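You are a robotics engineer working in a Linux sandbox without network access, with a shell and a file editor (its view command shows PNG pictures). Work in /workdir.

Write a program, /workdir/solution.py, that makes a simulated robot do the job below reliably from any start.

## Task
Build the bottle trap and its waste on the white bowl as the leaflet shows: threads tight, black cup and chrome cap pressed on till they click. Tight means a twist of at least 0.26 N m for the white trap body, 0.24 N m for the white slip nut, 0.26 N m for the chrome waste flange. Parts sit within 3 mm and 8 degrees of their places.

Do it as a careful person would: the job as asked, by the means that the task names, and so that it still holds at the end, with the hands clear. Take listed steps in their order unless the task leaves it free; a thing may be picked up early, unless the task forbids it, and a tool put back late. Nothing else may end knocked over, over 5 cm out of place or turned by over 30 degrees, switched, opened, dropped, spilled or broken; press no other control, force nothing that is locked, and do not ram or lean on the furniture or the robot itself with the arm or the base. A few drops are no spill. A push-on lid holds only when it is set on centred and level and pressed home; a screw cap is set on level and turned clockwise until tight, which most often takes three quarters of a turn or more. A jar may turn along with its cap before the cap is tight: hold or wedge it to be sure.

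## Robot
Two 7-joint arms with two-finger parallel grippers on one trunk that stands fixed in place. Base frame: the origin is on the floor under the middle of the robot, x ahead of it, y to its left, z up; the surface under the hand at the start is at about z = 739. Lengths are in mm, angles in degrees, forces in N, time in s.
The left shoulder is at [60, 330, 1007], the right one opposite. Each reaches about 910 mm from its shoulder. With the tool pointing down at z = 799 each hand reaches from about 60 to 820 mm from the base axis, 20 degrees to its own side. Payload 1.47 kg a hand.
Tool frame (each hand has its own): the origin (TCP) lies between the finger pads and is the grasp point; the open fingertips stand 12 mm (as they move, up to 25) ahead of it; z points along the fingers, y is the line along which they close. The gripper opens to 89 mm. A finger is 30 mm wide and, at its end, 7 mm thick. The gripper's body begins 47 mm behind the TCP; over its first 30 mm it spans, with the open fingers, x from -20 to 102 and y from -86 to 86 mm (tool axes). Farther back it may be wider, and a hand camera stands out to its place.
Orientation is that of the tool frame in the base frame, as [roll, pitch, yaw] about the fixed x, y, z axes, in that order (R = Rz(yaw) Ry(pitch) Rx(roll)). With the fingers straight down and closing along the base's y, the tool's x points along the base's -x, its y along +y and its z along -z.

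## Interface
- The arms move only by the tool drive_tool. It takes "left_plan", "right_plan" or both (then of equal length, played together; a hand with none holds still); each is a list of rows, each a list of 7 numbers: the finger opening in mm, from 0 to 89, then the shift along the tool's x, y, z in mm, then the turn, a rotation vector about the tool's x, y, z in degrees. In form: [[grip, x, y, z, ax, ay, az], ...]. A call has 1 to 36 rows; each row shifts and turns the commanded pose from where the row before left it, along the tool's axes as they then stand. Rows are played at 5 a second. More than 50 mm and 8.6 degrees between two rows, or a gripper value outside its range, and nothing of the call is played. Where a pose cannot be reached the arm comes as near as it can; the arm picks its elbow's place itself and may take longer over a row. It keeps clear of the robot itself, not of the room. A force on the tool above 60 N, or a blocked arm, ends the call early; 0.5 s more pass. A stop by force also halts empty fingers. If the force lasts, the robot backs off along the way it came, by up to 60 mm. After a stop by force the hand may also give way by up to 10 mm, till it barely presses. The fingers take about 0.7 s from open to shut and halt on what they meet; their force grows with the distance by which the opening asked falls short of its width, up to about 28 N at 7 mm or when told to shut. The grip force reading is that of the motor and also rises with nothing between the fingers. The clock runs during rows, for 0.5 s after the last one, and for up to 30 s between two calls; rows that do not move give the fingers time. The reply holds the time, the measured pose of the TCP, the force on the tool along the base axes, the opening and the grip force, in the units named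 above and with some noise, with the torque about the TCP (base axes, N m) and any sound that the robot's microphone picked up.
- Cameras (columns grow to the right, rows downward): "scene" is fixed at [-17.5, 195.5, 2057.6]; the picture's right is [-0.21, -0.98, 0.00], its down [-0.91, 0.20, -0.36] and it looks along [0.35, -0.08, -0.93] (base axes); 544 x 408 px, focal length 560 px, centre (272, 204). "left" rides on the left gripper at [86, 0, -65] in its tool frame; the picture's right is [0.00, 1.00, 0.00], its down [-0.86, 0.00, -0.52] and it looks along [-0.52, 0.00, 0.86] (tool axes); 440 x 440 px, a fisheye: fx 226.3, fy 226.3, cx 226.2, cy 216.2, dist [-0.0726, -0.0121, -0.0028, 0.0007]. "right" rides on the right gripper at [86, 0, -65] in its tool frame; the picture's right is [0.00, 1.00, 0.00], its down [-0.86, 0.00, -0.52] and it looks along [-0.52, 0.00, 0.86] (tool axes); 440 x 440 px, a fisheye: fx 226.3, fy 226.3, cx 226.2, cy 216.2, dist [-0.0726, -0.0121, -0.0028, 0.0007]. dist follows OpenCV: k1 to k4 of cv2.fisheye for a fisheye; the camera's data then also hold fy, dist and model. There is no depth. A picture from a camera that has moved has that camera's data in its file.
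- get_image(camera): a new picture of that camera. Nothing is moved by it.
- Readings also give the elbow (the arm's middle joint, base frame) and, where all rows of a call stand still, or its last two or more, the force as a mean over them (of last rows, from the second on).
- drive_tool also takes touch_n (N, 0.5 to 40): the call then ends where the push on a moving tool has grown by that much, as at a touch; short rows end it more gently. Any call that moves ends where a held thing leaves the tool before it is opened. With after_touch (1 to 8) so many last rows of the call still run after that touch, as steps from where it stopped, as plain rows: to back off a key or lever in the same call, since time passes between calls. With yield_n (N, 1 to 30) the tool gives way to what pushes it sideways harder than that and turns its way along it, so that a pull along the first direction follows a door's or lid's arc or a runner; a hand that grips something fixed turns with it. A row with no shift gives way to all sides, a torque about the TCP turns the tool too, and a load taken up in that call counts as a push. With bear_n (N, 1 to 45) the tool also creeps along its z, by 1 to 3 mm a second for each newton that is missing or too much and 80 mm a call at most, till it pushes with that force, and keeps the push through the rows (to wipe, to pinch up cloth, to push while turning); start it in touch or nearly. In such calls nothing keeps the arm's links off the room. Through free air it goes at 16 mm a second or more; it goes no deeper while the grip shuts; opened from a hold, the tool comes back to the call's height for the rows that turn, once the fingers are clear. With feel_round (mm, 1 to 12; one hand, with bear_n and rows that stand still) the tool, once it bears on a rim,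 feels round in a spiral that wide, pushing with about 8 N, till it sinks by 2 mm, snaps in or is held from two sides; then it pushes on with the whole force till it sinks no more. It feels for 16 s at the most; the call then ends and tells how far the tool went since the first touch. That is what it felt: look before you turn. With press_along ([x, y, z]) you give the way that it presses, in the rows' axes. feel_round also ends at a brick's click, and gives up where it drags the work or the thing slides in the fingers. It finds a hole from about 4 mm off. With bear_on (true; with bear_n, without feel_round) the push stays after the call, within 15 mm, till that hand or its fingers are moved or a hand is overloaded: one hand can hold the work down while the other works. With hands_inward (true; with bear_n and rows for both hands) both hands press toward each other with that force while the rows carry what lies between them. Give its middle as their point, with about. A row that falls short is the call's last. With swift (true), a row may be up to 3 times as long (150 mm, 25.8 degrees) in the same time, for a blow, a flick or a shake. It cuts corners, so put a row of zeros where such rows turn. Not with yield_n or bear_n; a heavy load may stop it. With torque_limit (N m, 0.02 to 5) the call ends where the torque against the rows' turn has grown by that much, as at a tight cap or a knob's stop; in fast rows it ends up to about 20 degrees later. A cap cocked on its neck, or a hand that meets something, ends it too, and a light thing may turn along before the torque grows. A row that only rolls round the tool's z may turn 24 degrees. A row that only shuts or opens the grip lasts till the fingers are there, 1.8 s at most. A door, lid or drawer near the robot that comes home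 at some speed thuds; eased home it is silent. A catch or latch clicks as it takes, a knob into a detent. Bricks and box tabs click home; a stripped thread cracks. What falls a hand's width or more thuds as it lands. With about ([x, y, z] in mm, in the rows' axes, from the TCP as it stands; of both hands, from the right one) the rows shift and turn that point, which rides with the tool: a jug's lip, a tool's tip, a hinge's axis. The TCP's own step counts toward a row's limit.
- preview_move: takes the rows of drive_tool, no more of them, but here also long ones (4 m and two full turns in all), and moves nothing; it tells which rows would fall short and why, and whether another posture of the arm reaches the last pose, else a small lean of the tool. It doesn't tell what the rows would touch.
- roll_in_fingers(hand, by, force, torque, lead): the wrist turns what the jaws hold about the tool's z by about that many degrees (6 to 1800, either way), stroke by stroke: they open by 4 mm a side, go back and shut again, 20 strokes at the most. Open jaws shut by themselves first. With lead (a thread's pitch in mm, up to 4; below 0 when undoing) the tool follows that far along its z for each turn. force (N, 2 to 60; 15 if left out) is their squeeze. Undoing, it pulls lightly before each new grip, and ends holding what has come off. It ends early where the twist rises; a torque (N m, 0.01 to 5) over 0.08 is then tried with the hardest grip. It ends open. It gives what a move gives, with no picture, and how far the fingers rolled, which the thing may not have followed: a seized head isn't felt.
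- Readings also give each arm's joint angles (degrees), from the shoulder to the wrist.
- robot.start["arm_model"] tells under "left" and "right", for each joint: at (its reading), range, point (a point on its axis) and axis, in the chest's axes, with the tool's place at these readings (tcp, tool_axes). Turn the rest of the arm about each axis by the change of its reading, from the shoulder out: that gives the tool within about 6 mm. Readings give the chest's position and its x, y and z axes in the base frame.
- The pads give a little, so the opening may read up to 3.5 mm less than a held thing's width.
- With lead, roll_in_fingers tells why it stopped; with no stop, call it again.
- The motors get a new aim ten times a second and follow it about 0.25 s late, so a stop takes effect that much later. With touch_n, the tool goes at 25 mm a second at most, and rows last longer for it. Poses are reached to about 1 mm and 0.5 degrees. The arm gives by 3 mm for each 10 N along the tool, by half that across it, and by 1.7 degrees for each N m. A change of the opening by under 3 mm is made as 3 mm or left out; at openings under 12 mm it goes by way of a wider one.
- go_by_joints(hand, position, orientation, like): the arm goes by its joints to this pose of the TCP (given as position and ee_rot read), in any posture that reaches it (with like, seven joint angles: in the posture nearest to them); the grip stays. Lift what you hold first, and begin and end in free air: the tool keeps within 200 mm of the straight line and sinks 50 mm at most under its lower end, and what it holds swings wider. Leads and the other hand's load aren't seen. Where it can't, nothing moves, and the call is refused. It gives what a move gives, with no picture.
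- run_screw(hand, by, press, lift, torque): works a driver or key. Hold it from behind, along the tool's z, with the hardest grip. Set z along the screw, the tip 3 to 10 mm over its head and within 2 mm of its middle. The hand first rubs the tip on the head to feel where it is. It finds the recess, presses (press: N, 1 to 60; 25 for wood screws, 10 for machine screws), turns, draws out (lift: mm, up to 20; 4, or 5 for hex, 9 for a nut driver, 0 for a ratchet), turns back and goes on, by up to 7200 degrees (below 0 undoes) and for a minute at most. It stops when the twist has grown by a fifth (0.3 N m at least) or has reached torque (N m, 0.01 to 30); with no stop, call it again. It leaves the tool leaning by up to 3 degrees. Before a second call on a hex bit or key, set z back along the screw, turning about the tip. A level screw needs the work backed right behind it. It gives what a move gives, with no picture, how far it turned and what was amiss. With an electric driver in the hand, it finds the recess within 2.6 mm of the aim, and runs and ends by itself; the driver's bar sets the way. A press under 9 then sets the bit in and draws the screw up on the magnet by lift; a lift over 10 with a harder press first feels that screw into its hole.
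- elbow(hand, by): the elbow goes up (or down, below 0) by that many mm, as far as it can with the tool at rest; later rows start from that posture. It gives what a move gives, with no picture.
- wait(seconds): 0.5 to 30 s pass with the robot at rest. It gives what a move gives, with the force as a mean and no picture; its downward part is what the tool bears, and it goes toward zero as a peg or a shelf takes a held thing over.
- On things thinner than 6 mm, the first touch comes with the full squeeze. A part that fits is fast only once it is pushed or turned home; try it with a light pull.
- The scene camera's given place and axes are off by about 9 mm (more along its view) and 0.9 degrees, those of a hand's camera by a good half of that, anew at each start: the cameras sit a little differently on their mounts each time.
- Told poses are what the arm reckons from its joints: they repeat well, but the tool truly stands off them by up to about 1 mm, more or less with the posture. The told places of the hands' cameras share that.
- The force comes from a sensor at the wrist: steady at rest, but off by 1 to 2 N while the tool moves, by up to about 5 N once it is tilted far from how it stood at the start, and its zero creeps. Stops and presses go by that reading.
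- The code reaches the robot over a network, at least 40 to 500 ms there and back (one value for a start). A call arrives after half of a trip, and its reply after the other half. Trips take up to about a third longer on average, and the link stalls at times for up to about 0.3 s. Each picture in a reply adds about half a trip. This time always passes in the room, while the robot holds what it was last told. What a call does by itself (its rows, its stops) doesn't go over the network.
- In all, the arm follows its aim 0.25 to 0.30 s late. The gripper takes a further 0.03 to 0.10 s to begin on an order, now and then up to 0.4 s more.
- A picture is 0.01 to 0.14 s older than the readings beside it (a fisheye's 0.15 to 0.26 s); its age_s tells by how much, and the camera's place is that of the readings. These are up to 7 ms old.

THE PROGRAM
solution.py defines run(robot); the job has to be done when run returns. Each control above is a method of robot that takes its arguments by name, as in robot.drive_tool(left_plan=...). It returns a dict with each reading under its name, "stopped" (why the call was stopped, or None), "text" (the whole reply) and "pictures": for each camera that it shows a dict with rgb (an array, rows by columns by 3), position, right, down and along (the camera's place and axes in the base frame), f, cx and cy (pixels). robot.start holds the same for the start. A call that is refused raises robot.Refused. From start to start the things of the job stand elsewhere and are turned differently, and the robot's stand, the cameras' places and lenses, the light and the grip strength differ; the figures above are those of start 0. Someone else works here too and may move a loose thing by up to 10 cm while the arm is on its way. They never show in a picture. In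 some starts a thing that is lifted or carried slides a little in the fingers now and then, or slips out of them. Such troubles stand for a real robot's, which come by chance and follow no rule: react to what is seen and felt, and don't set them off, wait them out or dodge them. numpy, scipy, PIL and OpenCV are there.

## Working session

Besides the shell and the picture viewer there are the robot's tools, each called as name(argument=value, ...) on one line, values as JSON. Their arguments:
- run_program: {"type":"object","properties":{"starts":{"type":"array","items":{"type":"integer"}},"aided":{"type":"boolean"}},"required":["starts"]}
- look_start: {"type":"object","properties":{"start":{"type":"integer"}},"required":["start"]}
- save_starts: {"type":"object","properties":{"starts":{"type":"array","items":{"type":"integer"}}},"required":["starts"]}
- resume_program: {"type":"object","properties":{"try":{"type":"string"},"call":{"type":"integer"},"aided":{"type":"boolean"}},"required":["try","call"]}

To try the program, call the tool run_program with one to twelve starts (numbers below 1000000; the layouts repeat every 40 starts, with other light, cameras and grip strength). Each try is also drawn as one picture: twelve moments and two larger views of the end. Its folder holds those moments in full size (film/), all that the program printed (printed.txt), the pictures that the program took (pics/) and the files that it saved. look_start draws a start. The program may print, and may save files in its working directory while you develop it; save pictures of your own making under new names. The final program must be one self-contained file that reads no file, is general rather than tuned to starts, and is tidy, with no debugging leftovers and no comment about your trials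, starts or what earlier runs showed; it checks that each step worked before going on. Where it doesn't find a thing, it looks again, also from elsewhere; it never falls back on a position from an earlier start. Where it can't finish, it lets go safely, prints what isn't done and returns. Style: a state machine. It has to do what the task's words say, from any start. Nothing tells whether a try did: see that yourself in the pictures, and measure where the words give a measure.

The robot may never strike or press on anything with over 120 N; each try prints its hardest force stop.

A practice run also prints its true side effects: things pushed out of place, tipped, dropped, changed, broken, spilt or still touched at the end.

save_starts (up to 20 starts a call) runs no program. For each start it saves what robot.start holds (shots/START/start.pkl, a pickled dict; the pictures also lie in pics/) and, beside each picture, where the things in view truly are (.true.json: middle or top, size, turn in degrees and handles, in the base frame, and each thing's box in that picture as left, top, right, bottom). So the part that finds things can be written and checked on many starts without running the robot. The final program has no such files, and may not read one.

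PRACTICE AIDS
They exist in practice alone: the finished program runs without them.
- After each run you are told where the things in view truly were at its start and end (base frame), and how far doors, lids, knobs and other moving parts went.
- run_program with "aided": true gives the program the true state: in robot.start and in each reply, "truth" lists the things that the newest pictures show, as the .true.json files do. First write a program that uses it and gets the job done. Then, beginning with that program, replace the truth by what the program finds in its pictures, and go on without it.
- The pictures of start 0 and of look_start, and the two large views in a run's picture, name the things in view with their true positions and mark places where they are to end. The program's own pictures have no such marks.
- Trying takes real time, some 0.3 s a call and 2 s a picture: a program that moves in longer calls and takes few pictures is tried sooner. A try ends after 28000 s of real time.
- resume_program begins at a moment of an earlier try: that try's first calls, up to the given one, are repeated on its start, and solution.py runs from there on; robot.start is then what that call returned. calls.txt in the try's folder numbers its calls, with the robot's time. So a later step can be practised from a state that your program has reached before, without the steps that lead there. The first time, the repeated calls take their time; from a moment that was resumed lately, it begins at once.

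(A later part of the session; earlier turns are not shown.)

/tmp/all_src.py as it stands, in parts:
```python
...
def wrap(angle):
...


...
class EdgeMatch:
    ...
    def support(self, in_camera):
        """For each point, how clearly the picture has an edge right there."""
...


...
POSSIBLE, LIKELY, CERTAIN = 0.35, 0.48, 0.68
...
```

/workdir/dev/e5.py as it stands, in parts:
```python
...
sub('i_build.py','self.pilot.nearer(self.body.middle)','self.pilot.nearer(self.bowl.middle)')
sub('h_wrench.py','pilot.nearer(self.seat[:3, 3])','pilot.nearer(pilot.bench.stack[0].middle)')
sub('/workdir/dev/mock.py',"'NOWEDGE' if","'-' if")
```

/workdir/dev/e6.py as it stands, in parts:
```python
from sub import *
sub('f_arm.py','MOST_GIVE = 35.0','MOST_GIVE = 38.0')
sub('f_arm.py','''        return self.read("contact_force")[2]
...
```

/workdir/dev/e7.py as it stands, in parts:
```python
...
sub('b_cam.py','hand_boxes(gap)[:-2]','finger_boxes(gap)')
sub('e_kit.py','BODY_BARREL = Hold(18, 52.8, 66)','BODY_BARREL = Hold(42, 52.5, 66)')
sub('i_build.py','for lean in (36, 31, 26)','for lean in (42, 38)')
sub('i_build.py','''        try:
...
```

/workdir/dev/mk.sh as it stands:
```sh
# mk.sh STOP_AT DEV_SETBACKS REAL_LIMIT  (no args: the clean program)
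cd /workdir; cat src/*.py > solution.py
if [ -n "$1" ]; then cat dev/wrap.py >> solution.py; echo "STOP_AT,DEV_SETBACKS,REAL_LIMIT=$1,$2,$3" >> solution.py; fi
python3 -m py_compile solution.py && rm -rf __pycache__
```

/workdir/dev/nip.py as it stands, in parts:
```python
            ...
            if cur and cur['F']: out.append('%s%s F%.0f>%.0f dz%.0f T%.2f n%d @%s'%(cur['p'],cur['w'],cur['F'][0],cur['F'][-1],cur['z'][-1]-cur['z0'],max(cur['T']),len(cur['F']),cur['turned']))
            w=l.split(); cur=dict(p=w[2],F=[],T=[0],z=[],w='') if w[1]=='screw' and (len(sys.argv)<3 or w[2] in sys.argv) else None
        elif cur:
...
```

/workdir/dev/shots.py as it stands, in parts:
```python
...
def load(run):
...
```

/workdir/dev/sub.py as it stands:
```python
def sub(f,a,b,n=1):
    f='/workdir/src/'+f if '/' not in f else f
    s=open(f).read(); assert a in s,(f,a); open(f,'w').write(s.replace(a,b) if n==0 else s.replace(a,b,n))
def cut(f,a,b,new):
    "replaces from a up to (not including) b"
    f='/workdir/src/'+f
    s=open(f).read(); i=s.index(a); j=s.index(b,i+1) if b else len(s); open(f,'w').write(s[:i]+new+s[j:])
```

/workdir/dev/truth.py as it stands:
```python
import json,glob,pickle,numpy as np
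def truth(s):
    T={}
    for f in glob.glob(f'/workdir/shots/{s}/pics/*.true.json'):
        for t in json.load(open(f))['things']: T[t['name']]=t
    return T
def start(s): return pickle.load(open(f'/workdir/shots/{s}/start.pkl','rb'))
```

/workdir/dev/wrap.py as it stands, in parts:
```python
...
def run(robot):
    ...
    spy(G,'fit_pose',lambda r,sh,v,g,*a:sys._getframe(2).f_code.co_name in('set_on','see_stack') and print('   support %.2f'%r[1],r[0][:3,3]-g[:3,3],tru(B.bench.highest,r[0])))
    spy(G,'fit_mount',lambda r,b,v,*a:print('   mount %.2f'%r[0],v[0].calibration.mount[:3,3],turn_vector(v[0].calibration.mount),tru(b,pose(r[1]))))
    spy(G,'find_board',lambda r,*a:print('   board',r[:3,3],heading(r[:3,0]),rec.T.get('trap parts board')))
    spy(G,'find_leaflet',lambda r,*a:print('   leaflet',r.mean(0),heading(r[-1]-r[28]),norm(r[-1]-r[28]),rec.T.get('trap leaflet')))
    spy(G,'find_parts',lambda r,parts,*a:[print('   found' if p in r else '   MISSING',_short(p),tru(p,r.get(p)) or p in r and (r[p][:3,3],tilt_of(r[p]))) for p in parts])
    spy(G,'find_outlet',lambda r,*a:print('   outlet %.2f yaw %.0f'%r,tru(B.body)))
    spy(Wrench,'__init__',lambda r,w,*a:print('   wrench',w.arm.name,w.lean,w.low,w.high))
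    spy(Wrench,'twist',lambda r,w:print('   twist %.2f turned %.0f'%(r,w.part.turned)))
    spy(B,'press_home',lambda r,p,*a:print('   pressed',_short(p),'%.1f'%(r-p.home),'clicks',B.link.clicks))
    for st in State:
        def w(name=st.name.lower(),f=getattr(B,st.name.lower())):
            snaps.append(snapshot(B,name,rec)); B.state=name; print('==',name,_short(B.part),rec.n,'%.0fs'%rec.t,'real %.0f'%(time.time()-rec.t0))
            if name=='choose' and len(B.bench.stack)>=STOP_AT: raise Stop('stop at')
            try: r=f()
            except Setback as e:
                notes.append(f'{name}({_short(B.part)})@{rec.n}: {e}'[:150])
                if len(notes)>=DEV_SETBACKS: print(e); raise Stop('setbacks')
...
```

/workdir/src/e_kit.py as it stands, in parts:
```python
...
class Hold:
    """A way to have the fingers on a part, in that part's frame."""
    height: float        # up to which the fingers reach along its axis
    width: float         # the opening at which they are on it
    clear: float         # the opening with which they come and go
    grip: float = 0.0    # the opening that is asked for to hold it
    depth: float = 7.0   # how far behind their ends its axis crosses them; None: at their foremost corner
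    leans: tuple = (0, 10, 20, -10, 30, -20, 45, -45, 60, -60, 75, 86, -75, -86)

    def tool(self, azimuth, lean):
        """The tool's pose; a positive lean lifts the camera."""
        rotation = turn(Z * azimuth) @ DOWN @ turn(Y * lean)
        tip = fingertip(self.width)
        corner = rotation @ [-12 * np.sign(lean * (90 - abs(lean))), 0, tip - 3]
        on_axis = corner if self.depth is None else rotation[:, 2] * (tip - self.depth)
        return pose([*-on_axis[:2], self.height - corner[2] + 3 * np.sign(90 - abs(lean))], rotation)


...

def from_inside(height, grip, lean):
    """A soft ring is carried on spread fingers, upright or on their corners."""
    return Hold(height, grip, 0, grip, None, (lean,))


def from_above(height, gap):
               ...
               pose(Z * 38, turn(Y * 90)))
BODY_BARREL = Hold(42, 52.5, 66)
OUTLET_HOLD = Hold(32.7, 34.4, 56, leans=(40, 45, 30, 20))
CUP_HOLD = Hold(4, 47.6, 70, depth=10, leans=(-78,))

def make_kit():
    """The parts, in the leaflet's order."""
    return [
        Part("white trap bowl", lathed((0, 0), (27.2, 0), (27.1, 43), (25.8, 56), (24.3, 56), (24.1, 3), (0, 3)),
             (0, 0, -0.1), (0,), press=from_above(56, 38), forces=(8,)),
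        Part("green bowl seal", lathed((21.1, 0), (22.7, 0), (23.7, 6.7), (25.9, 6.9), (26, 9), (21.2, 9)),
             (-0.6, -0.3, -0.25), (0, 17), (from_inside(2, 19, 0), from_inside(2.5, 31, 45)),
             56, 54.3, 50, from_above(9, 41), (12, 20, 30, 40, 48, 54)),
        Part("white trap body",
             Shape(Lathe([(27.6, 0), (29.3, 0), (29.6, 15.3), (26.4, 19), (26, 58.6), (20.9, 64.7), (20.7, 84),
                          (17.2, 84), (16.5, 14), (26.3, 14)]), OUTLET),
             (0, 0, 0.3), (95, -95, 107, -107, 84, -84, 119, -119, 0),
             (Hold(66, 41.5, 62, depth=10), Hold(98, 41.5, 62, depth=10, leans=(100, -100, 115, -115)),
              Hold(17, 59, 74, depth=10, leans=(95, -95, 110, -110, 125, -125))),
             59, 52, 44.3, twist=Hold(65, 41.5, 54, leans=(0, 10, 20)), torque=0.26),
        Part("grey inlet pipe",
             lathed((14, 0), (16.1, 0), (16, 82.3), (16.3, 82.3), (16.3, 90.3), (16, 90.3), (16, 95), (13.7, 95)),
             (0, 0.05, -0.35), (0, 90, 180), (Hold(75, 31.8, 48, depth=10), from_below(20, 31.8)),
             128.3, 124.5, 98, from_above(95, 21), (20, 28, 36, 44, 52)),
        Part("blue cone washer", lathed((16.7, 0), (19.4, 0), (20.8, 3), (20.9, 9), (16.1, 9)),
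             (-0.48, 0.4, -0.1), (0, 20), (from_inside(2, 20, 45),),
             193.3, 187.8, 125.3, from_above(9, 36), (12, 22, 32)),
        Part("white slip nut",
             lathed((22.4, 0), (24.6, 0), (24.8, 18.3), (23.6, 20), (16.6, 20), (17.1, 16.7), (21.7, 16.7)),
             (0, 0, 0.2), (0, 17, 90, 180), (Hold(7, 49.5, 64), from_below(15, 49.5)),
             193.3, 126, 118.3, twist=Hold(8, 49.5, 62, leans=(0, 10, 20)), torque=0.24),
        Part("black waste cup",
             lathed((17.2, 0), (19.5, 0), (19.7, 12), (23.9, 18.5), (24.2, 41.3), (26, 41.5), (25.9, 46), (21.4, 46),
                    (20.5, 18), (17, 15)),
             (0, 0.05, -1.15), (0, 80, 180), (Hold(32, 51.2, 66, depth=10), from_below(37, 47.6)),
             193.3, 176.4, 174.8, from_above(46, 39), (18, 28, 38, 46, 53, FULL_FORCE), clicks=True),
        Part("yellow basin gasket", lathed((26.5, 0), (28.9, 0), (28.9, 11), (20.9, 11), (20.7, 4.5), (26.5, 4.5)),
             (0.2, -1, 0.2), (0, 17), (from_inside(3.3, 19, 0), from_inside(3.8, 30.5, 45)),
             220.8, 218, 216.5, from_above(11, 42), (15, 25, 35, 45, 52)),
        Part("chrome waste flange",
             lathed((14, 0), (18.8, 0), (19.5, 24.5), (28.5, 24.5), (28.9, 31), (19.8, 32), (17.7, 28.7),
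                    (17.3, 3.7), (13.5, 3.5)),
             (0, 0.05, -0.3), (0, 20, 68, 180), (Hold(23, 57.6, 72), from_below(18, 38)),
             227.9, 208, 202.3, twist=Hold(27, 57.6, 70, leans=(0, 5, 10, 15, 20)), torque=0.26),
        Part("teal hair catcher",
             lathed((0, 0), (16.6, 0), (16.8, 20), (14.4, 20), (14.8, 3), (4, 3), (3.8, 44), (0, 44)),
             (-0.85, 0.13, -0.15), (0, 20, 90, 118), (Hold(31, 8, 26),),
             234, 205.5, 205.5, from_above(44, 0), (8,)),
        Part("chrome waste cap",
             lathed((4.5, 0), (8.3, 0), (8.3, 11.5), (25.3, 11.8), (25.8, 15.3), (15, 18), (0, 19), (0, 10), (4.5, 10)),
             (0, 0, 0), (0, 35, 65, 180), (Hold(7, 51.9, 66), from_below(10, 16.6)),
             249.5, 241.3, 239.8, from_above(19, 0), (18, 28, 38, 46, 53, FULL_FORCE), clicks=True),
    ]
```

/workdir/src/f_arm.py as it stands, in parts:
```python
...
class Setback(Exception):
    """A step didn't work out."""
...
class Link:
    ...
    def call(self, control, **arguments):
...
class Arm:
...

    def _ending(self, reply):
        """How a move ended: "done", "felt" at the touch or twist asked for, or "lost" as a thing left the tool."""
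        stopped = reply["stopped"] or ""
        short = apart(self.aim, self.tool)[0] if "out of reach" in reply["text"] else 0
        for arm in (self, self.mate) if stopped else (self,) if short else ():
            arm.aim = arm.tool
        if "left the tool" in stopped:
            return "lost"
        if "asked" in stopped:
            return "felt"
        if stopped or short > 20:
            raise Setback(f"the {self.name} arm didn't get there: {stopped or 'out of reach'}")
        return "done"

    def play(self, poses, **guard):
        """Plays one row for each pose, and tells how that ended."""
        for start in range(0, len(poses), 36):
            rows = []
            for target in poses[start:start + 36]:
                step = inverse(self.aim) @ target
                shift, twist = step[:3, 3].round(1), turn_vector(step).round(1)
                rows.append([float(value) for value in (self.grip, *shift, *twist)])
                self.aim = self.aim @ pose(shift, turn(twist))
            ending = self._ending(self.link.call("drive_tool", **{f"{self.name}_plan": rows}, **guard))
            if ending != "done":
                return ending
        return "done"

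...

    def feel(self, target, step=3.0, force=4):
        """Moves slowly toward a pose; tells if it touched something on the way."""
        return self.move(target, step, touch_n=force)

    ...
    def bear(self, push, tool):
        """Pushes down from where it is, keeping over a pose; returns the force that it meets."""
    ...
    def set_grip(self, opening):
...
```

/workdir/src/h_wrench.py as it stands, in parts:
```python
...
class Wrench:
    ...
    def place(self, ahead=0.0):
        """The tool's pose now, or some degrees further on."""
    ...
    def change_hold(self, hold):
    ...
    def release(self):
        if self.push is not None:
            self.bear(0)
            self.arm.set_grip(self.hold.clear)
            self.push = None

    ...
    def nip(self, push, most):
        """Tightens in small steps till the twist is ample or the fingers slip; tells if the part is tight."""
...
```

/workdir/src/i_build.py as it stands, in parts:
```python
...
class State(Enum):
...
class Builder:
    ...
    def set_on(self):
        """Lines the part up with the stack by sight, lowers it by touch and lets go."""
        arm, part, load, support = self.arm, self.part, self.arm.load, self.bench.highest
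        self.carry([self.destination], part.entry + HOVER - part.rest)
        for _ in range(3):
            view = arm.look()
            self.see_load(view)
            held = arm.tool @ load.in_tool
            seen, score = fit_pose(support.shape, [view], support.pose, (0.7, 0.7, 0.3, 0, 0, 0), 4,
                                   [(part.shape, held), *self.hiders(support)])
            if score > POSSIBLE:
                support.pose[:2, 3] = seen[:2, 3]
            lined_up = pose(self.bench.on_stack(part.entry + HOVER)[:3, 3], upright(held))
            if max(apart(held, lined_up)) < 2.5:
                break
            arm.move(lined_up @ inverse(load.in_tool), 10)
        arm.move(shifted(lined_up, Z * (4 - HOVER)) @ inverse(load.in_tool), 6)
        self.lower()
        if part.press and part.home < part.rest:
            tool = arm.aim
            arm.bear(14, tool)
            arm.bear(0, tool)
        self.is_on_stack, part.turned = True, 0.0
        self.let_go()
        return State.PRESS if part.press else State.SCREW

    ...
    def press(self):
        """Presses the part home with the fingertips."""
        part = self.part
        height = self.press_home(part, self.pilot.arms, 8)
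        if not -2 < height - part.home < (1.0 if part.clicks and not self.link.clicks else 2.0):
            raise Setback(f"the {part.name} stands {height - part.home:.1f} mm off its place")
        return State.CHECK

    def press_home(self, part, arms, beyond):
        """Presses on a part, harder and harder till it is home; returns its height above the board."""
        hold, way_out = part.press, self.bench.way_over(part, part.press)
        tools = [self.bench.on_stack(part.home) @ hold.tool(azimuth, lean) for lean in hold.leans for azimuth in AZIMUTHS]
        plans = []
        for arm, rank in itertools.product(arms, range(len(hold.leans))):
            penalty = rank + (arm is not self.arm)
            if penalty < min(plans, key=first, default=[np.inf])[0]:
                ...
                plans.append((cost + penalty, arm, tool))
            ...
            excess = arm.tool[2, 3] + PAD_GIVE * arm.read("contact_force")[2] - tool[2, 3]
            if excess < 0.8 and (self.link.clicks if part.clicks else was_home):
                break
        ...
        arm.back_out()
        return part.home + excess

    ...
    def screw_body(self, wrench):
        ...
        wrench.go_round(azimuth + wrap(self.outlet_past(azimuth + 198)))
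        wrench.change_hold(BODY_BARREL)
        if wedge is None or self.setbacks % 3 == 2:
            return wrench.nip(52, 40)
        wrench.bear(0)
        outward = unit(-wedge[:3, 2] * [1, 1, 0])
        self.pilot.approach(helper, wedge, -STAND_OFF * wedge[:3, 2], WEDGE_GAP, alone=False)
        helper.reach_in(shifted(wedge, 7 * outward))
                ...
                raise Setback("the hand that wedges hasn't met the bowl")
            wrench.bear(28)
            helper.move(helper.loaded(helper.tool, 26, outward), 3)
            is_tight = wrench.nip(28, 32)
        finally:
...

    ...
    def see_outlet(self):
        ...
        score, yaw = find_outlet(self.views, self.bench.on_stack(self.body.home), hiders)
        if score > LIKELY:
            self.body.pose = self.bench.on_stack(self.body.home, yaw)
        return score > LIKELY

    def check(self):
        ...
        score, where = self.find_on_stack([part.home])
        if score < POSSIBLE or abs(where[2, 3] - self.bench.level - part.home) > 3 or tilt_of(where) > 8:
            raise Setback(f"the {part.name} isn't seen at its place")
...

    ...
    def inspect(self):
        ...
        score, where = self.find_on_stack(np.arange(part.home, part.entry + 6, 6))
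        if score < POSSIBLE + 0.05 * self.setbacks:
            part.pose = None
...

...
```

```bash
cd /workdir/dev && cat > /tmp/e.py <<'E'
from sub import *
sub('e_kit.py','''    leans: tuple = (0, 10, 20, -10, 30, -20, 45, -45, 60, -60, 75, 86, -75, -86)
''','''    leans: tuple = (0, 10, 20, -10, 30, -20, 45, -45, 60, -60, 75, 86, -75, -86)
    ease: float = 0.0    # by which spread fingers draw in before they push it on
''')
sub('e_kit.py','def from_inside(height, grip, lean):','def from_inside(height, grip, lean, ease=0.0):')
sub('e_kit.py','None, (lean,))','None, (lean,), ease)')
sub('e_kit.py','from_inside(2, 20, 45),),\n             193.3, 187.8,','from_inside(2, 20, 45, 6),),\n             193.3, 191.8,')
sub('e_kit.py','from_above(95, 21)','from_above(95, 25)')
sub('e_kit.py','from_above(46, 39)','from_above(46, 42)')
sub('e_kit.py','from_above(56, 38)','from_above(56, 44)')
sub('e_kit.py','from_above(44, 0)','from_above(43.3, 0)')
sub('e_kit.py','from_above(19, 0)','from_above(18, 0)')
sub('e_kit.py','BODY_BARREL = Hold(42, 52.5, 66)\n','BODY_BARREL = Hold(42, 52.5, 66)\nBODY_COLLAR = Hold(20, 52.5, 66)\n')
sub('h_wrench.py','''            self.bear(0)
            self.arm.set_grip''','''            self.arm.bear(0, self.place())
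            self.arm.set_grip''')
sub('f_arm.py','''    def _ending(self, reply):''','''    def _ending(self, reply, is_feeling=False):''')
sub('f_arm.py','''        if "asked" in stopped:''','''        if "asked" in stopped or (is_feeling and "its limit" in stopped):''')
sub('f_arm.py','''            ending = self._ending(self.link.call("drive_tool", **{f"{self.name}_plan": rows}, **guard))
''','''            reply = self.link.call("drive_tool", **{f"{self.name}_plan": rows}, **guard)
            ending = self._ending(reply, "touch_n" in guard)
''')
sub('f_arm.py','def feel(self, target, step=3.0, force=4):','def feel(self, target, step=2.2, force=4):')
sub('i_build.py','''            tool = arm.aim
            arm.bear(14, tool)''','''            arm.set_grip(load.hold.grip - load.hold.ease)
            tool = arm.aim
            arm.bear(14, tool)''')
cut('i_build.py','''        height = self.press_home(part, self.pilot.arms, 8)''','''        return State.CHECK''','''        excess = self.press_home(part, self.pilot.arms, 8)
        if part.clicks and not self.link.clicks:
            raise Setback(f"the {part.name} hasn't clicked")
        if not -2.5 < excess < 2.0:
            raise Setback(f"the {part.name} stands {excess:.1f} mm off its place")
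''')
sub('i_build.py','returns its height above the board."""\n        hold, way_out','returns how far above that it stands."""\n        hold, way_out')
sub('i_build.py','''            if excess < 0.8 and (self.link.clicks if part.clicks else was_home):''','''            if self.link.clicks if part.clicks else was_home and excess < 1.2:''')
sub('i_build.py','return part.home + excess','return excess')
sub('i_build.py','''        wrench.change_hold(BODY_BARREL)
        if wedge is None or self.setbacks % 3 == 2:
            return wrench.nip(52, 40)
''','''        if wedge is None or self.setbacks % 3 == 2:
            wrench.change_hold(BODY_COLLAR)
            return wrench.nip(54, 40)
        wrench.change_hold(BODY_BARREL)
''')
sub('i_build.py','wrench.bear(28)','wrench.bear(12)')
sub('i_build.py','wrench.nip(28, 32)','wrench.nip(12, 32)')
sub('i_build.py','if score < POSSIBLE or abs(where','if score < LIKELY or abs(where')
sub('i_build.py','if score < POSSIBLE + 0.05 * self.setbacks:','if score < LIKELY:')
sub('i_build.py','''            if score > POSSIBLE:
                support.pose''','''            if score > LIKELY:
                support.pose''')
sub('/workdir/dev/wrap.py',"'%.1f'%(r-p.home)","'%.1f'%r")
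E
PYTHONPATH=. python3 /tmp/e.py; grep -h support ../runs/031*/log.txt | awk '{print $2}' | sort -n | head -8 | tr '\n' ' '; grep -E '^== (press pipe|set_on washer|screw body|set_on pipe)' ../runs/031_start{30,20,19,35}/log.txt; sed -i "s/cur=dict(p=w\[2\],/cur=dict(turned=0,p=w[2],/" nip.py
```

```text
0.00 0.00 0.40 0.61 0.63 0.64 0.66 0.69 ../runs/031_start30/log.txt:== screw body 186 362s real 644
../runs/031_start30/log.txt:== set_on pipe 279 590s real 1427
../runs/031_start30/log.txt:== press pipe 290 608s real 1470
../runs/031_start30/log.txt:== press pipe 311 645s real 1608
../runs/031_start30/log.txt:== set_on washer 342 700s real 1733
../runs/031_start20/log.txt:== screw body 207 346s real 649
../runs/031_start19/log.txt:== screw body 208 336s real 642
../runs/031_start19/log.txt:== set_on pipe 302 531s real 1268
../runs/031_start19/log.txt:== press pipe 313 545s real 1299
../runs/031_start19/log.txt:== set_on washer 348 593s real 1395
../runs/031_start35/log.txt:== screw body 185 297s real 498
../runs/031_start35/log.txt:== set_on pipe 312 555s real 1355
../runs/031_start35/log.txt:== press pipe 323 570s real 1394
../runs/031_start35/log.txt:== press pipe 342 599s real 1466
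../runs/031_start35/log.txt:== set_on washer 373 650s real 1551
```

```bash
cd /workdir/dev && cat > /tmp/e.py <<'E'
from sub import *
sub('i_build.py','''        if score < LIKELY:
            part.pose = None''','''        if score < LIKELY + 0.02 * self.setbacks:
            part.pose = None''')
E
PYTHONPATH=. python3 /tmp/e.py; OMP_NUM_THREADS=1 timeout 500 python3 mock.py 20 7 2>&1 | tail -20; sh mk.sh 12 6 6000
```

```text
20 OK cpu 40 t 1001 calls 691 pics 106 seal:r0 pipe:r0* body:l75 - pipe:l0 washer:l45 nut:l10 cup:l-9 gasket:r0 flange:l0 catcher:l10 cap:l0
7 OK cpu 39 t 1032 calls 688 pics 102 seal:r0 body:l86 W38/2.9/d34 pipe:l0 washer:l45 nut:l0 cup:r-19 gasket:r0 flange:l0 catcher:l0 cap:r0
```

run_program(starts=[20,21,35,19,28,30,7,11,12,16,23,29], aided=true)

```text
start 20: the program ran to its end; ended at 1235 s after 706 calls; force stops 0; side effects: none; picture: runs/032_start20/film.png
truly, at the start (base frame, mm): green bowl seal middle [382.0, 3.0, 763.0], turned -48.0 degrees; grey inlet pipe middle [497.0, 84.0, 806.0], turned -99.0 degrees; blue cone washer middle [399.0, 312.0, 763.0], turned -5.0 degrees; yellow basin gasket middle [557.0, -210.0, 764.0], turned 107.0 degrees; teal hair catcher middle [454.0, -231.0, 780.0], turned -159.0 degrees; white trap body middle [510.0, 292.0, 783.0], turned 0.0 degrees; white slip nut middle [468.0, 0.0, 768.0], turned -120.0 degrees; black waste cup middle [560.0, -30.0, 781.0], turned -152.0 degrees; chrome waste flange middle [492.0, -115.0, 774.0], turned -118.0 degrees; chrome waste cap middle [377.0, -190.0, 767.0], turned -114.0 degrees; white trap bowl middle [555.0, 53.0, 786.0], turned -95.0 degrees; trap parts board middle [510.0, 57.0, 762.0], turned -95.0 degrees
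truly, at the end (base frame, mm): grey inlet pipe middle [555.0, 53.0, 904.0], turned -123.0 degrees; yellow basin gasket middle [555.0, 53.0, 981.0], turned 90.0 degrees; white trap body middle [553.0, 40.0, 844.0], turned -97.0 degrees; white slip nut middle [555.0, 53.0, 886.0], turned -116.0 degrees; black waste cup middle [555.0, 53.0, 956.0], turned -170.0 degrees; chrome waste flange middle [555.0, 53.0, 976.0], turned -130.0 degrees; chrome waste cap middle [555.0, 53.0, 1006.0], turned -54.0 degrees
END built 10 t=1235 real=2787

start 21: the program ran to its end; ended at 1248 s after 789 calls; force stops 0; side effects: none; picture: runs/032_start21/film.png
truly, at the start (base frame, mm): green bowl seal middle [288.0, 5.0, 761.0], turned -76.0 degrees; grey inlet pipe middle [457.0, -110.0, 804.0], turned 145.0 degrees; blue cone washer middle [286.0, 278.0, 761.0], turned 102.0 degrees; yellow basin gasket middle [505.0, -194.0, 762.0], turned -152.0 degrees; teal hair catcher middle [289.0, -184.0, 778.0], turned 150.0 degrees; white trap body middle [516.0, 262.0, 781.0], turned 115.0 degrees; white slip nut middle [523.0, 113.0, 766.0], turned 134.0 degrees; black waste cup middle [472.0, 3.0, 779.0], turned 83.0 degrees; chrome waste flange middle [355.0, -107.0, 772.0], turned 77.0 degrees; chrome waste cap middle [389.0, -192.0, 766.0], turned -91.0 degrees; white trap bowl middle [446.0, 72.0, 784.0], turned -91.0 degrees; trap parts board middle [401.0, 73.0, 760.0], turned -91.0 degrees; trap leaflet middle [705.0, -9.0, 880.0], turned -88.0 degrees
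truly, at the end (base frame, mm): grey inlet pipe middle [447.0, 72.0, 902.0], turned 81.0 degrees; yellow basin gasket middle [447.0, 72.0, 979.0], turned -153.0 degrees; white trap body middle [446.0, 58.0, 842.0], turned -93.0 degrees; white slip nut middle [447.0, 72.0, 884.0], turned 4.0 degrees; black waste cup middle [447.0, 72.0, 954.0], turned 35.0 degrees; chrome waste flange middle [447.0, 72.0, 974.0], turned 76.0 degrees; chrome waste cap middle [447.0, 72.0, 1004.0], turned -31.0 degrees
END built 10 t=1248 real=2860 set_on(cup)@475: the black waste cup isn't seen in the fingers | grasp(gasket)@538: the right hand has met something on its way | set_on(catcher)@683: the teal hair catcher isn't seen in the fingers

start 35: the program ran to its end; ended at 955 s after 573 calls; force stops 0; side effects: tr bowl tipped; picture: runs/032_start35/film.png
truly, at the start (base frame, mm): green bowl seal middle [559.0, 120.0, 750.0], turned -68.0 degrees; grey inlet pipe middle [454.0, 135.0, 784.0], turned -86.0 degrees; blue cone washer middle [482.0, 222.0, 750.0], turned -118.0 degrees; yellow basin gasket middle [558.0, -8.0, 751.0], turned 17.0 degrees; teal hair catcher middle [583.0, -225.0, 767.0], turned -137.0 degrees; white trap body middle [730.0, 268.0, 769.0], turned -86.0 degrees; white slip nut middle [679.0, 128.0, 755.0], turned -64.0 degrees; black waste cup middle [714.0, -48.0, 768.0], turned 21.0 degrees; chrome waste flange middle [628.0, -91.0, 761.0], turned -152.0 degrees; chrome waste cap middle [650.0, -238.0, 754.0], turned -86.0 degrees; trap parts board middle [640.0, 27.0, 749.0], turned -86.0 degrees; white trap bowl middle [685.0, 30.0, 773.0], turned -86.0 degrees
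truly, at the end (base frame, mm): grey inlet pipe middle [705.0, 84.0, 767.0], turned -100.0 degrees; blue cone washer middle [482.0, 222.0, 750.0], turned -118.0 degrees; yellow basin gasket middle [558.0, -8.0, 751.0], turned 17.0 degrees; teal hair catcher middle [583.0, -225.0, 767.0], turned -137.0 degrees; white trap body middle [645.0, 74.0, 773.0], turned -93.0 degrees; white slip nut middle [675.0, 137.0, 755.0], turned -85.0 degrees; black waste cup middle [714.0, -48.0, 768.0], turned 21.0 degrees; chrome waste flange middle [628.0, -91.0, 761.0], turned -152.0 degrees; chrome waste cap middle [650.0, -238.0, 754.0], turned -86.0 degrees; white trap bowl middle [588.0, 90.0, 777.0], turned 85.0 degrees; trap parts board middle [640.0, 27.0, 749.0], turned -86.0 degrees; trap leaflet middle [967.0, 42.0, 869.0], turned -79.0 degrees
setbacks built 2 t=955 real=1739 grasp(seal)@124: the green bowl seal has moved | locate(seal)@130: the green bowl seal has moved | press(pipe)@345: the left arm didn't get there: stopped in row 5 (left hand): the arm was blocked; the commanded pose is now the measured one | grasp(pipe)@399: there is no way to take the grey inlet pipe | grasp(pipe)@486: there is no way to take the grey inlet pipe | locate(pipe)@572: the grey inlet pipe has moved

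start 19: the program ran to its end; ended at 1208 s after 715 calls; force stops 0; side effects: none; picture: runs/032_start19/film.png
truly, at the start (base frame, mm): green bowl seal middle [340.0, -92.0, 756.0], turned 86.0 degrees; grey inlet pipe middle [595.0, 39.0, 802.0], turned 172.0 degrees; blue cone washer middle [397.0, 272.0, 759.0], turned -171.0 degrees; yellow basin gasket middle [407.0, 81.0, 760.0], turned 166.0 degrees; teal hair catcher middle [461.0, -255.0, 776.0], turned 144.0 degrees; white trap body middle [558.0, 223.0, 779.0], turned -105.0 degrees; white slip nut middle [612.0, 134.0, 764.0], turned 102.0 degrees; black waste cup middle [521.0, -77.0, 777.0], turned 40.0 degrees; chrome waste flange middle [414.0, -89.0, 770.0], turned -85.0 degrees; chrome waste cap middle [486.0, -174.0, 764.0], turned -56.0 degrees; white trap bowl middle [535.0, 31.0, 782.0], turned -85.0 degrees; trap parts board middle [490.0, 28.0, 758.0], turned -85.0 degrees
truly, at the end (base frame, mm): grey inlet pipe middle [535.0, 31.0, 900.0], turned 82.0 degrees; yellow basin gasket middle [534.0, 30.0, 977.0], turned 128.0 degrees; white trap body middle [536.0, 18.0, 840.0], turned -86.0 degrees; white slip nut middle [535.0, 31.0, 882.0], turned 7.0 degrees; black waste cup middle [534.0, 31.0, 952.0], turned 67.0 degrees; chrome waste flange middle [534.0, 31.0, 972.0], turned -142.0 degrees; chrome waste cap middle [535.0, 31.0, 1003.0], turned -57.0 degrees
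END built 10 t=1208 real=2776

start 28: the program ran to its end; ended at 1355 s after 785 calls; force stops 0; side effects: none; picture: runs/032_start28/film.png
truly, at the start (base frame, mm): green bowl seal middle [577.0, 76.0, 749.0], turned -95.0 degrees; grey inlet pipe middle [683.0, 59.0, 792.0], turned 47.0 degrees; blue cone washer middle [547.0, 265.0, 749.0], turned -56.0 degrees; yellow basin gasket middle [661.0, -335.0, 750.0], turned 42.0 degrees; teal hair catcher middle [603.0, -241.0, 767.0], turned -95.0 degrees; white trap body middle [698.0, 199.0, 769.0], turned -63.0 degrees; white slip nut middle [493.0, -194.0, 755.0], turned -104.0 degrees; black waste cup middle [761.0, 66.0, 768.0], turned -167.0 degrees; chrome waste flange middle [586.0, -146.0, 761.0], turned -116.0 degrees; chrome waste cap middle [550.0, -315.0, 754.0], turned 121.0 degrees; trap parts board middle [628.0, -29.0, 748.0], turned -96.0 degrees; white trap bowl middle [673.0, -34.0, 773.0], turned -96.0 degrees
truly, at the end (base frame, mm): grey inlet pipe middle [673.0, -33.0, 890.0], turned -78.0 degrees; yellow basin gasket middle [673.0, -33.0, 967.0], turned 43.0 degrees; teal hair catcher middle [603.0, -241.0, 767.0], turned -95.0 degrees; white trap body middle [671.0, -47.0, 831.0], turned -95.0 degrees; white slip nut middle [672.0, -33.0, 873.0], turned -10.0 degrees; black waste cup middle [673.0, -33.0, 943.0], turned -166.0 degrees; chrome waste flange middle [673.0, -33.0, 969.0], turned 73.0 degrees; chrome waste cap middle [550.0, -315.0, 754.0], turned 121.0 degrees; white trap bowl middle [672.0, -33.0, 773.0], turned 38.0 degrees; trap parts board middle [628.0, -29.0, 748.0], turned -96.0 degrees; trap leaflet middle [913.0, -123.0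, 869.0], turned -95.0 degrees
setbacks built 7 t=1355 real=3761 grasp(seal)@125: the green bowl seal has moved | screw(flange)@626: the thread of the chrome waste flange has jammed | screw(flange)@671: the thread of the chrome waste flange has jammed | screw(flange)@699: the thread of the chrome waste flange has jammed | screw(flange)@744: the thread of the chrome waste flange has jammed | screw(flange)@784: the thread of the chrome waste flange has jammed

start 30: the program ran to its end; ended at 1268 s after 622 calls; force stops 0; side effects: none; picture: runs/032_start30/film.png
truly, at the start (base frame, mm): green bowl seal middle [614.0, -157.0, 750.0], turned 172.0 degrees; grey inlet pipe middle [629.0, -234.0, 793.0], turned 131.0 degrees; blue cone washer middle [445.0, 207.0, 750.0], turned -119.0 degrees; yellow basin gasket middle [369.0, -134.0, 751.0], turned -55.0 degrees; teal hair catcher middle [415.0, -221.0, 767.0], turned -96.0 degrees; white trap body middle [602.0, 194.0, 770.0], turned -84.0 degrees; white slip nut middle [419.0, -12.0, 755.0], turned 14.0 degrees; black waste cup middle [634.0, 51.0, 768.0], turned 83.0 degrees; chrome waste flange middle [492.0, -168.0, 761.0], turned -145.0 degrees; chrome waste cap middle [513.0, -267.0, 755.0], turned 77.0 degrees; white trap bowl middle [563.0, -39.0, 773.0], turned -96.0 degrees; trap parts board middle [519.0, -35.0, 749.0], turned -96.0 degrees; trap leaflet middle [790.0, -134.0, 869.0], turned -98.0 degrees
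truly, at the end (base frame, mm): grey inlet pipe middle [562.0, -24.0, 908.0], turned -178.0 degrees; blue cone washer middle [446.0, 205.0, 750.0], turned -119.0 degrees; yellow basin gasket middle [370.0, -136.0, 751.0], turned -55.0 degrees; teal hair catcher middle [415.0, -223.0, 767.0], turned -96.0 degrees; white trap body middle [565.0, -11.0, 847.0], turned 80.0 degrees; white slip nut middle [420.0, -14.0, 755.0], turned 14.0 degrees; black waste cup middle [635.0, 48.0, 768.0], turned 83.0 degrees; chrome waste flange middle [493.0, -170.0, 761.0], turned -145.0 degrees; chrome waste cap middle [513.0, -269.0, 755.0], turned 77.0 degrees
setbacks built 2 t=1268 real=2153 press(pipe)@306: the right arm didn't get there: stopped in row 6 (right hand): the arm was blocked; the commanded pose is now the measured one | press(pipe)@318: the fingers didn't meet the grey inlet pipe | survey(pipe)@364: the grey inlet pipe isn't to be seen | survey(pipe)@450: the grey inlet pipe isn't to be seen | survey(pipe)@536: the grey inlet pipe isn't to be seen | survey(pipe)@622: the grey inlet pipe isn't to be seen

start 7: the program ran to its end; ended at 1379 s after 706 calls; force stops 0; side effects: none; picture: runs/032_start7/film.png
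truly, at the start (base frame, mm): green bowl seal middle [314.0, 114.0, 752.0], turned -116.0 degrees; grey inlet pipe middle [548.0, -83.0, 795.0], turned -58.0 degrees; blue cone washer middle [367.0, 266.0, 752.0], turned -114.0 degrees; yellow basin gasket middle [534.0, -202.0, 753.0], turned 175.0 degrees; teal hair catcher middle [336.0, -231.0, 770.0], turned 19.0 degrees; white trap body middle [526.0, 324.0, 772.0], turned 145.0 degrees; white slip nut middle [363.0, 7.0, 758.0], turned -75.0 degrees; black waste cup middle [543.0, -7.0, 771.0], turned -167.0 degrees; chrome waste flange middle [308.0, -119.0, 764.0], turned 161.0 degrees; chrome waste cap middle [402.0, -262.0, 757.0], turned -92.0 degrees; white trap bowl middle [468.0, 1.0, 776.0], turned -92.0 degrees; trap parts board middle [423.0, 2.0, 751.0], turned -92.0 degrees; trap leaflet middle [736.0, -44.0, 872.0], turned -86.0 degrees
truly, at the end (base frame, mm): grey inlet pipe middle [468.0, 2.0, 893.0], turned -73.0 degrees; yellow basin gasket middle [467.0, 2.0, 970.0], turned -131.0 degrees; teal hair catcher middle [467.0, 2.0, 975.0], turned 64.0 degrees; white trap body middle [468.0, -12.0, 834.0], turned -93.0 degrees; white slip nut middle [468.0, 2.0, 876.0], turned -24.0 degrees; black waste cup middle [468.0, 2.0, 946.0], turned -158.0 degrees; chrome waste flange middle [468.0, 2.0, 966.0], turned 166.0 degrees; chrome waste cap middle [467.0, 2.0, 996.0], turned -62.0 degrees
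END built 10 t=1378 real=3233 locate(body)@166: the white trap body has moved

start 11: the program ran to its end; ended at 1340 s after 704 calls; force stops 0; side effects: none; picture: runs/032_start11/film.png
truly, at the start (base frame, mm): green bowl seal middle [459.0, -31.0, 751.0], turned 73.0 degrees; grey inlet pipe middle [556.0, -118.0, 794.0], turned -92.0 degrees; blue cone washer middle [682.0, 257.0, 751.0], turned -125.0 degrees; yellow basin gasket middle [678.0, -295.0, 752.0], turned -24.0 degrees; teal hair catcher middle [563.0, -233.0, 769.0], turned 146.0 degrees; white trap body middle [712.0, 170.0, 771.0], turned 80.0 degrees; white slip nut middle [405.0, -180.0, 753.0], turned -95.0 degrees; black waste cup middle [695.0, -163.0, 770.0], turned 23.0 degrees; chrome waste flange middle [488.0, -147.0, 763.0], turned -97.0 degrees; chrome waste cap middle [478.0, -320.0, 756.0], turned 122.0 degrees; white trap bowl middle [630.0, -53.0, 775.0], turned -97.0 degrees; trap parts board middle [586.0, -48.0, 750.0], turned -97.0 degrees
truly, at the end (base frame, mm): grey inlet pipe middle [630.0, -53.0, 892.0], turned 64.0 degrees; blue cone washer middle [630.0, -53.0, 876.0], turned -29.0 degrees; yellow basin gasket middle [629.0, -53.0, 969.0], turned -26.0 degrees; teal hair catcher middle [629.0, -52.0, 973.0], turned 131.0 degrees; white trap body middle [628.0, -67.0, 833.0], turned -97.0 degrees; white slip nut middle [629.0, -53.0, 874.0], turned -78.0 degrees; black waste cup middle [630.0, -53.0, 945.0], turned 54.0 degrees; chrome waste flange middle [630.0, -53.0, 964.0], turned 175.0 degrees; chrome waste cap middle [629.0, -52.0, 995.0], turned 92.0 degrees
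END built 10 t=1340 real=2995

start 12: the program ran to its end; ended at 1430 s after 823 calls; force stops 0; side effects: none; picture: runs/032_start12/film.png
truly, at the start (base frame, mm): green bowl seal middle [399.0, 92.0, 753.0], turned -63.0 degrees; grey inlet pipe middle [488.0, -90.0, 796.0], turned 32.0 degrees; blue cone washer middle [522.0, 251.0, 753.0], turned 171.0 degrees; yellow basin gasket middle [613.0, -9.0, 754.0], turned 155.0 degrees; teal hair catcher middle [379.0, -280.0, 770.0], turned 57.0 degrees; white trap body middle [604.0, 232.0, 772.0], turned -175.0 degrees; white slip nut middle [321.0, -40.0, 755.0], turned -85.0 degrees; black waste cup middle [415.0, -41.0, 771.0], turned 54.0 degrees; chrome waste flange middle [366.0, -125.0, 764.0], turned 160.0 degrees; chrome waste cap middle [483.0, -202.0, 757.0], turned 59.0 degrees; white trap bowl middle [532.0, -26.0, 776.0], turned -96.0 degrees; trap parts board middle [487.0, -21.0, 752.0], turned -96.0 degrees; trap leaflet middle [805.0, -95.0, 872.0], turned -82.0 degrees
truly, at the end (base frame, mm): grey inlet pipe middle [530.0, -26.0, 893.0], turned -93.0 degrees; yellow basin gasket middle [530.0, -26.0, 970.0], turned 145.0 degrees; teal hair catcher middle [530.0, -25.0, 975.0], turned 84.0 degrees; white trap body middle [529.0, -39.0, 834.0], turned -96.0 degrees; white slip nut middle [531.0, -26.0, 876.0], turned 69.0 degrees; black waste cup middle [530.0, -26.0, 946.0], turned 36.0 degrees; chrome waste flange middle [530.0, -26.0, 966.0], turned 162.0 degrees; chrome waste cap middle [530.0, -25.0, 996.0], turned 102.0 degrees
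END built 10 t=1430 real=3433 check(catcher)@683: the teal hair catcher isn't seen at its place | check(catcher)@702: the teal hair catcher isn't seen at its place | grasp(catcher)@716: the fingers have missed the teal hair catcher | check(catcher)@758: the teal hair catcher isn't seen at its place

start 16: the program ran to its end; ended at 1176 s after 699 calls; force stops 0; side effects: none; picture: runs/032_start16/film.png
truly, at the start (base frame, mm): green bowl seal middle [389.0, -18.0, 753.0], turned 173.0 degrees; grey inlet pipe middle [427.0, 122.0, 796.0], turned 161.0 degrees; blue cone washer middle [469.0, 193.0, 753.0], turned 116.0 degrees; yellow basin gasket middle [524.0, -199.0, 754.0], turned 133.0 degrees; teal hair catcher middle [402.0, -279.0, 770.0], turned -40.0 degrees; white trap body middle [564.0, 295.0, 772.0], turned -14.0 degrees; white slip nut middle [347.0, 80.0, 757.0], turned 81.0 degrees; black waste cup middle [616.0, -148.0, 771.0], turned 88.0 degrees; chrome waste flange middle [388.0, -106.0, 764.0], turned -6.0 degrees; chrome waste cap middle [409.0, -189.0, 757.0], turned -150.0 degrees; white trap bowl middle [545.0, 5.0, 776.0], turned -91.0 degrees; trap parts board middle [500.0, 6.0, 752.0], turned -91.0 degrees
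truly, at the end (base frame, mm): grey inlet pipe middle [544.0, 4.0, 894.0], turned -169.0 degrees; yellow basin gasket middle [544.0, 4.0, 971.0], turned 179.0 degrees; white trap body middle [543.0, -10.0, 834.0], turned -92.0 degrees; white slip nut middle [544.0, 4.0, 876.0], turned 179.0 degrees; black waste cup middle [544.0, 4.0, 946.0], turned 132.0 degrees; chrome waste flange middle [544.0, 4.0, 966.0], turned 13.0 degrees; chrome waste cap middle [544.0, 4.0, 996.0], turned -150.0 degrees
END built 10 t=1176 real=2691 grasp(washer)@332: the blue cone washer has moved | locate(washer)@338: the blue cone washer has moved

start 23: the program ran to its end; ended at 1238 s after 759 calls; force stops 0; side effects: none; picture: runs/032_start23/film.png
truly, at the start (base frame, mm): green bowl seal middle [330.0, 25.0, 753.0], turned -98.0 degrees; grey inlet pipe middle [488.0, -63.0, 796.0], turned -46.0 degrees; blue cone washer middle [373.0, 277.0, 753.0], turned -88.0 degrees; yellow basin gasket middle [511.0, -177.0, 754.0], turned -36.0 degrees; teal hair catcher middle [501.0, -255.0, 771.0], turned -58.0 degrees; white trap body middle [495.0, 189.0, 773.0], turned 146.0 degrees; white slip nut middle [611.0, -118.0, 759.0], turned -21.0 degrees; black waste cup middle [526.0, -365.0, 763.0], turned -178.0 degrees; chrome waste flange middle [400.0, -125.0, 765.0], turned -12.0 degrees; chrome waste cap middle [431.0, -294.0, 758.0], turned -94.0 degrees; white trap bowl middle [523.0, 3.0, 777.0], turned -88.0 degrees; trap parts board middle [478.0, 1.0, 752.0], turned -88.0 degrees; trap leaflet middle [798.0, -3.0, 872.0], turned -84.0 degrees
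truly, at the end (base frame, mm): grey inlet pipe middle [522.0, 3.0, 894.0], turned -52.0 degrees; yellow basin gasket middle [522.0, 2.0, 971.0], turned -48.0 degrees; teal hair catcher middle [522.0, 2.0, 976.0], turned -67.0 degrees; white trap body middle [523.0, -11.0, 835.0], turned -90.0 degrees; white slip nut middle [523.0, 2.0, 877.0], turned -105.0 degrees; black waste cup middle [522.0, 2.0, 947.0], turned -128.0 degrees; chrome waste flange middle [522.0, 2.0, 967.0], turned -30.0 degrees; chrome waste cap middle [522.0, 2.0, 997.0], turned -108.0 degrees
END built 10 t=1238 real=2955 check(catcher)@692: the teal hair catcher isn't seen at its place

start 29: the program ran to its end; ended at 1270 s after 807 calls; force stops 0; side effects: none; picture: runs/032_start29/film.png
truly, at the start (base frame, mm): green bowl seal middle [339.0, 40.0, 746.0], turned 179.0 degrees; grey inlet pipe middle [256.0, 174.0, 780.0], turned 90.0 degrees; blue cone washer middle [419.0, 255.0, 746.0], turned 115.0 degrees; yellow basin gasket middle [523.0, -23.0, 747.0], turned -90.0 degrees; teal hair catcher middle [444.0, -109.0, 763.0], turned -89.0 degrees; white trap body middle [482.0, 410.0, 761.0], turned 158.0 degrees; white slip nut middle [440.0, -13.0, 751.0], turned -114.0 degrees; black waste cup middle [535.0, -208.0, 764.0], turned -122.0 degrees; chrome waste flange middle [353.0, -43.0, 757.0], turned -86.0 degrees; chrome waste cap middle [379.0, -146.0, 751.0], turned 15.0 degrees; white trap bowl middle [476.0, 75.0, 769.0], turned -86.0 degrees; trap parts board middle [432.0, 72.0, 745.0], turned -86.0 degrees; trap leaflet middle [752.0, 66.0, 865.0], turned -86.0 degrees
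truly, at the end (base frame, mm): grey inlet pipe middle [476.0, 76.0, 887.0], turned 49.0 degrees; yellow basin gasket middle [476.0, 76.0, 964.0], turned -105.0 degrees; teal hair catcher middle [475.0, 76.0, 968.0], turned -49.0 degrees; white trap body middle [477.0, 62.0, 827.0], turned -87.0 degrees; white slip nut middle [476.0, 76.0, 869.0], turned -88.0 degrees; black waste cup middle [476.0, 76.0, 939.0], turned -122.0 degrees; chrome waste flange middle [476.0, 76.0, 959.0], turned -157.0 degrees; chrome waste cap middle [475.0, 76.0, 990.0], turned 15.0 degrees
END built 10 t=1270 real=3036 set_on(seal)@136: the green bowl seal isn't seen in the fingers | set_on(seal)@165: the green bowl seal isn't seen in the fingers | set_on(seal)@194: the green bowl seal isn't seen in the fingers
```

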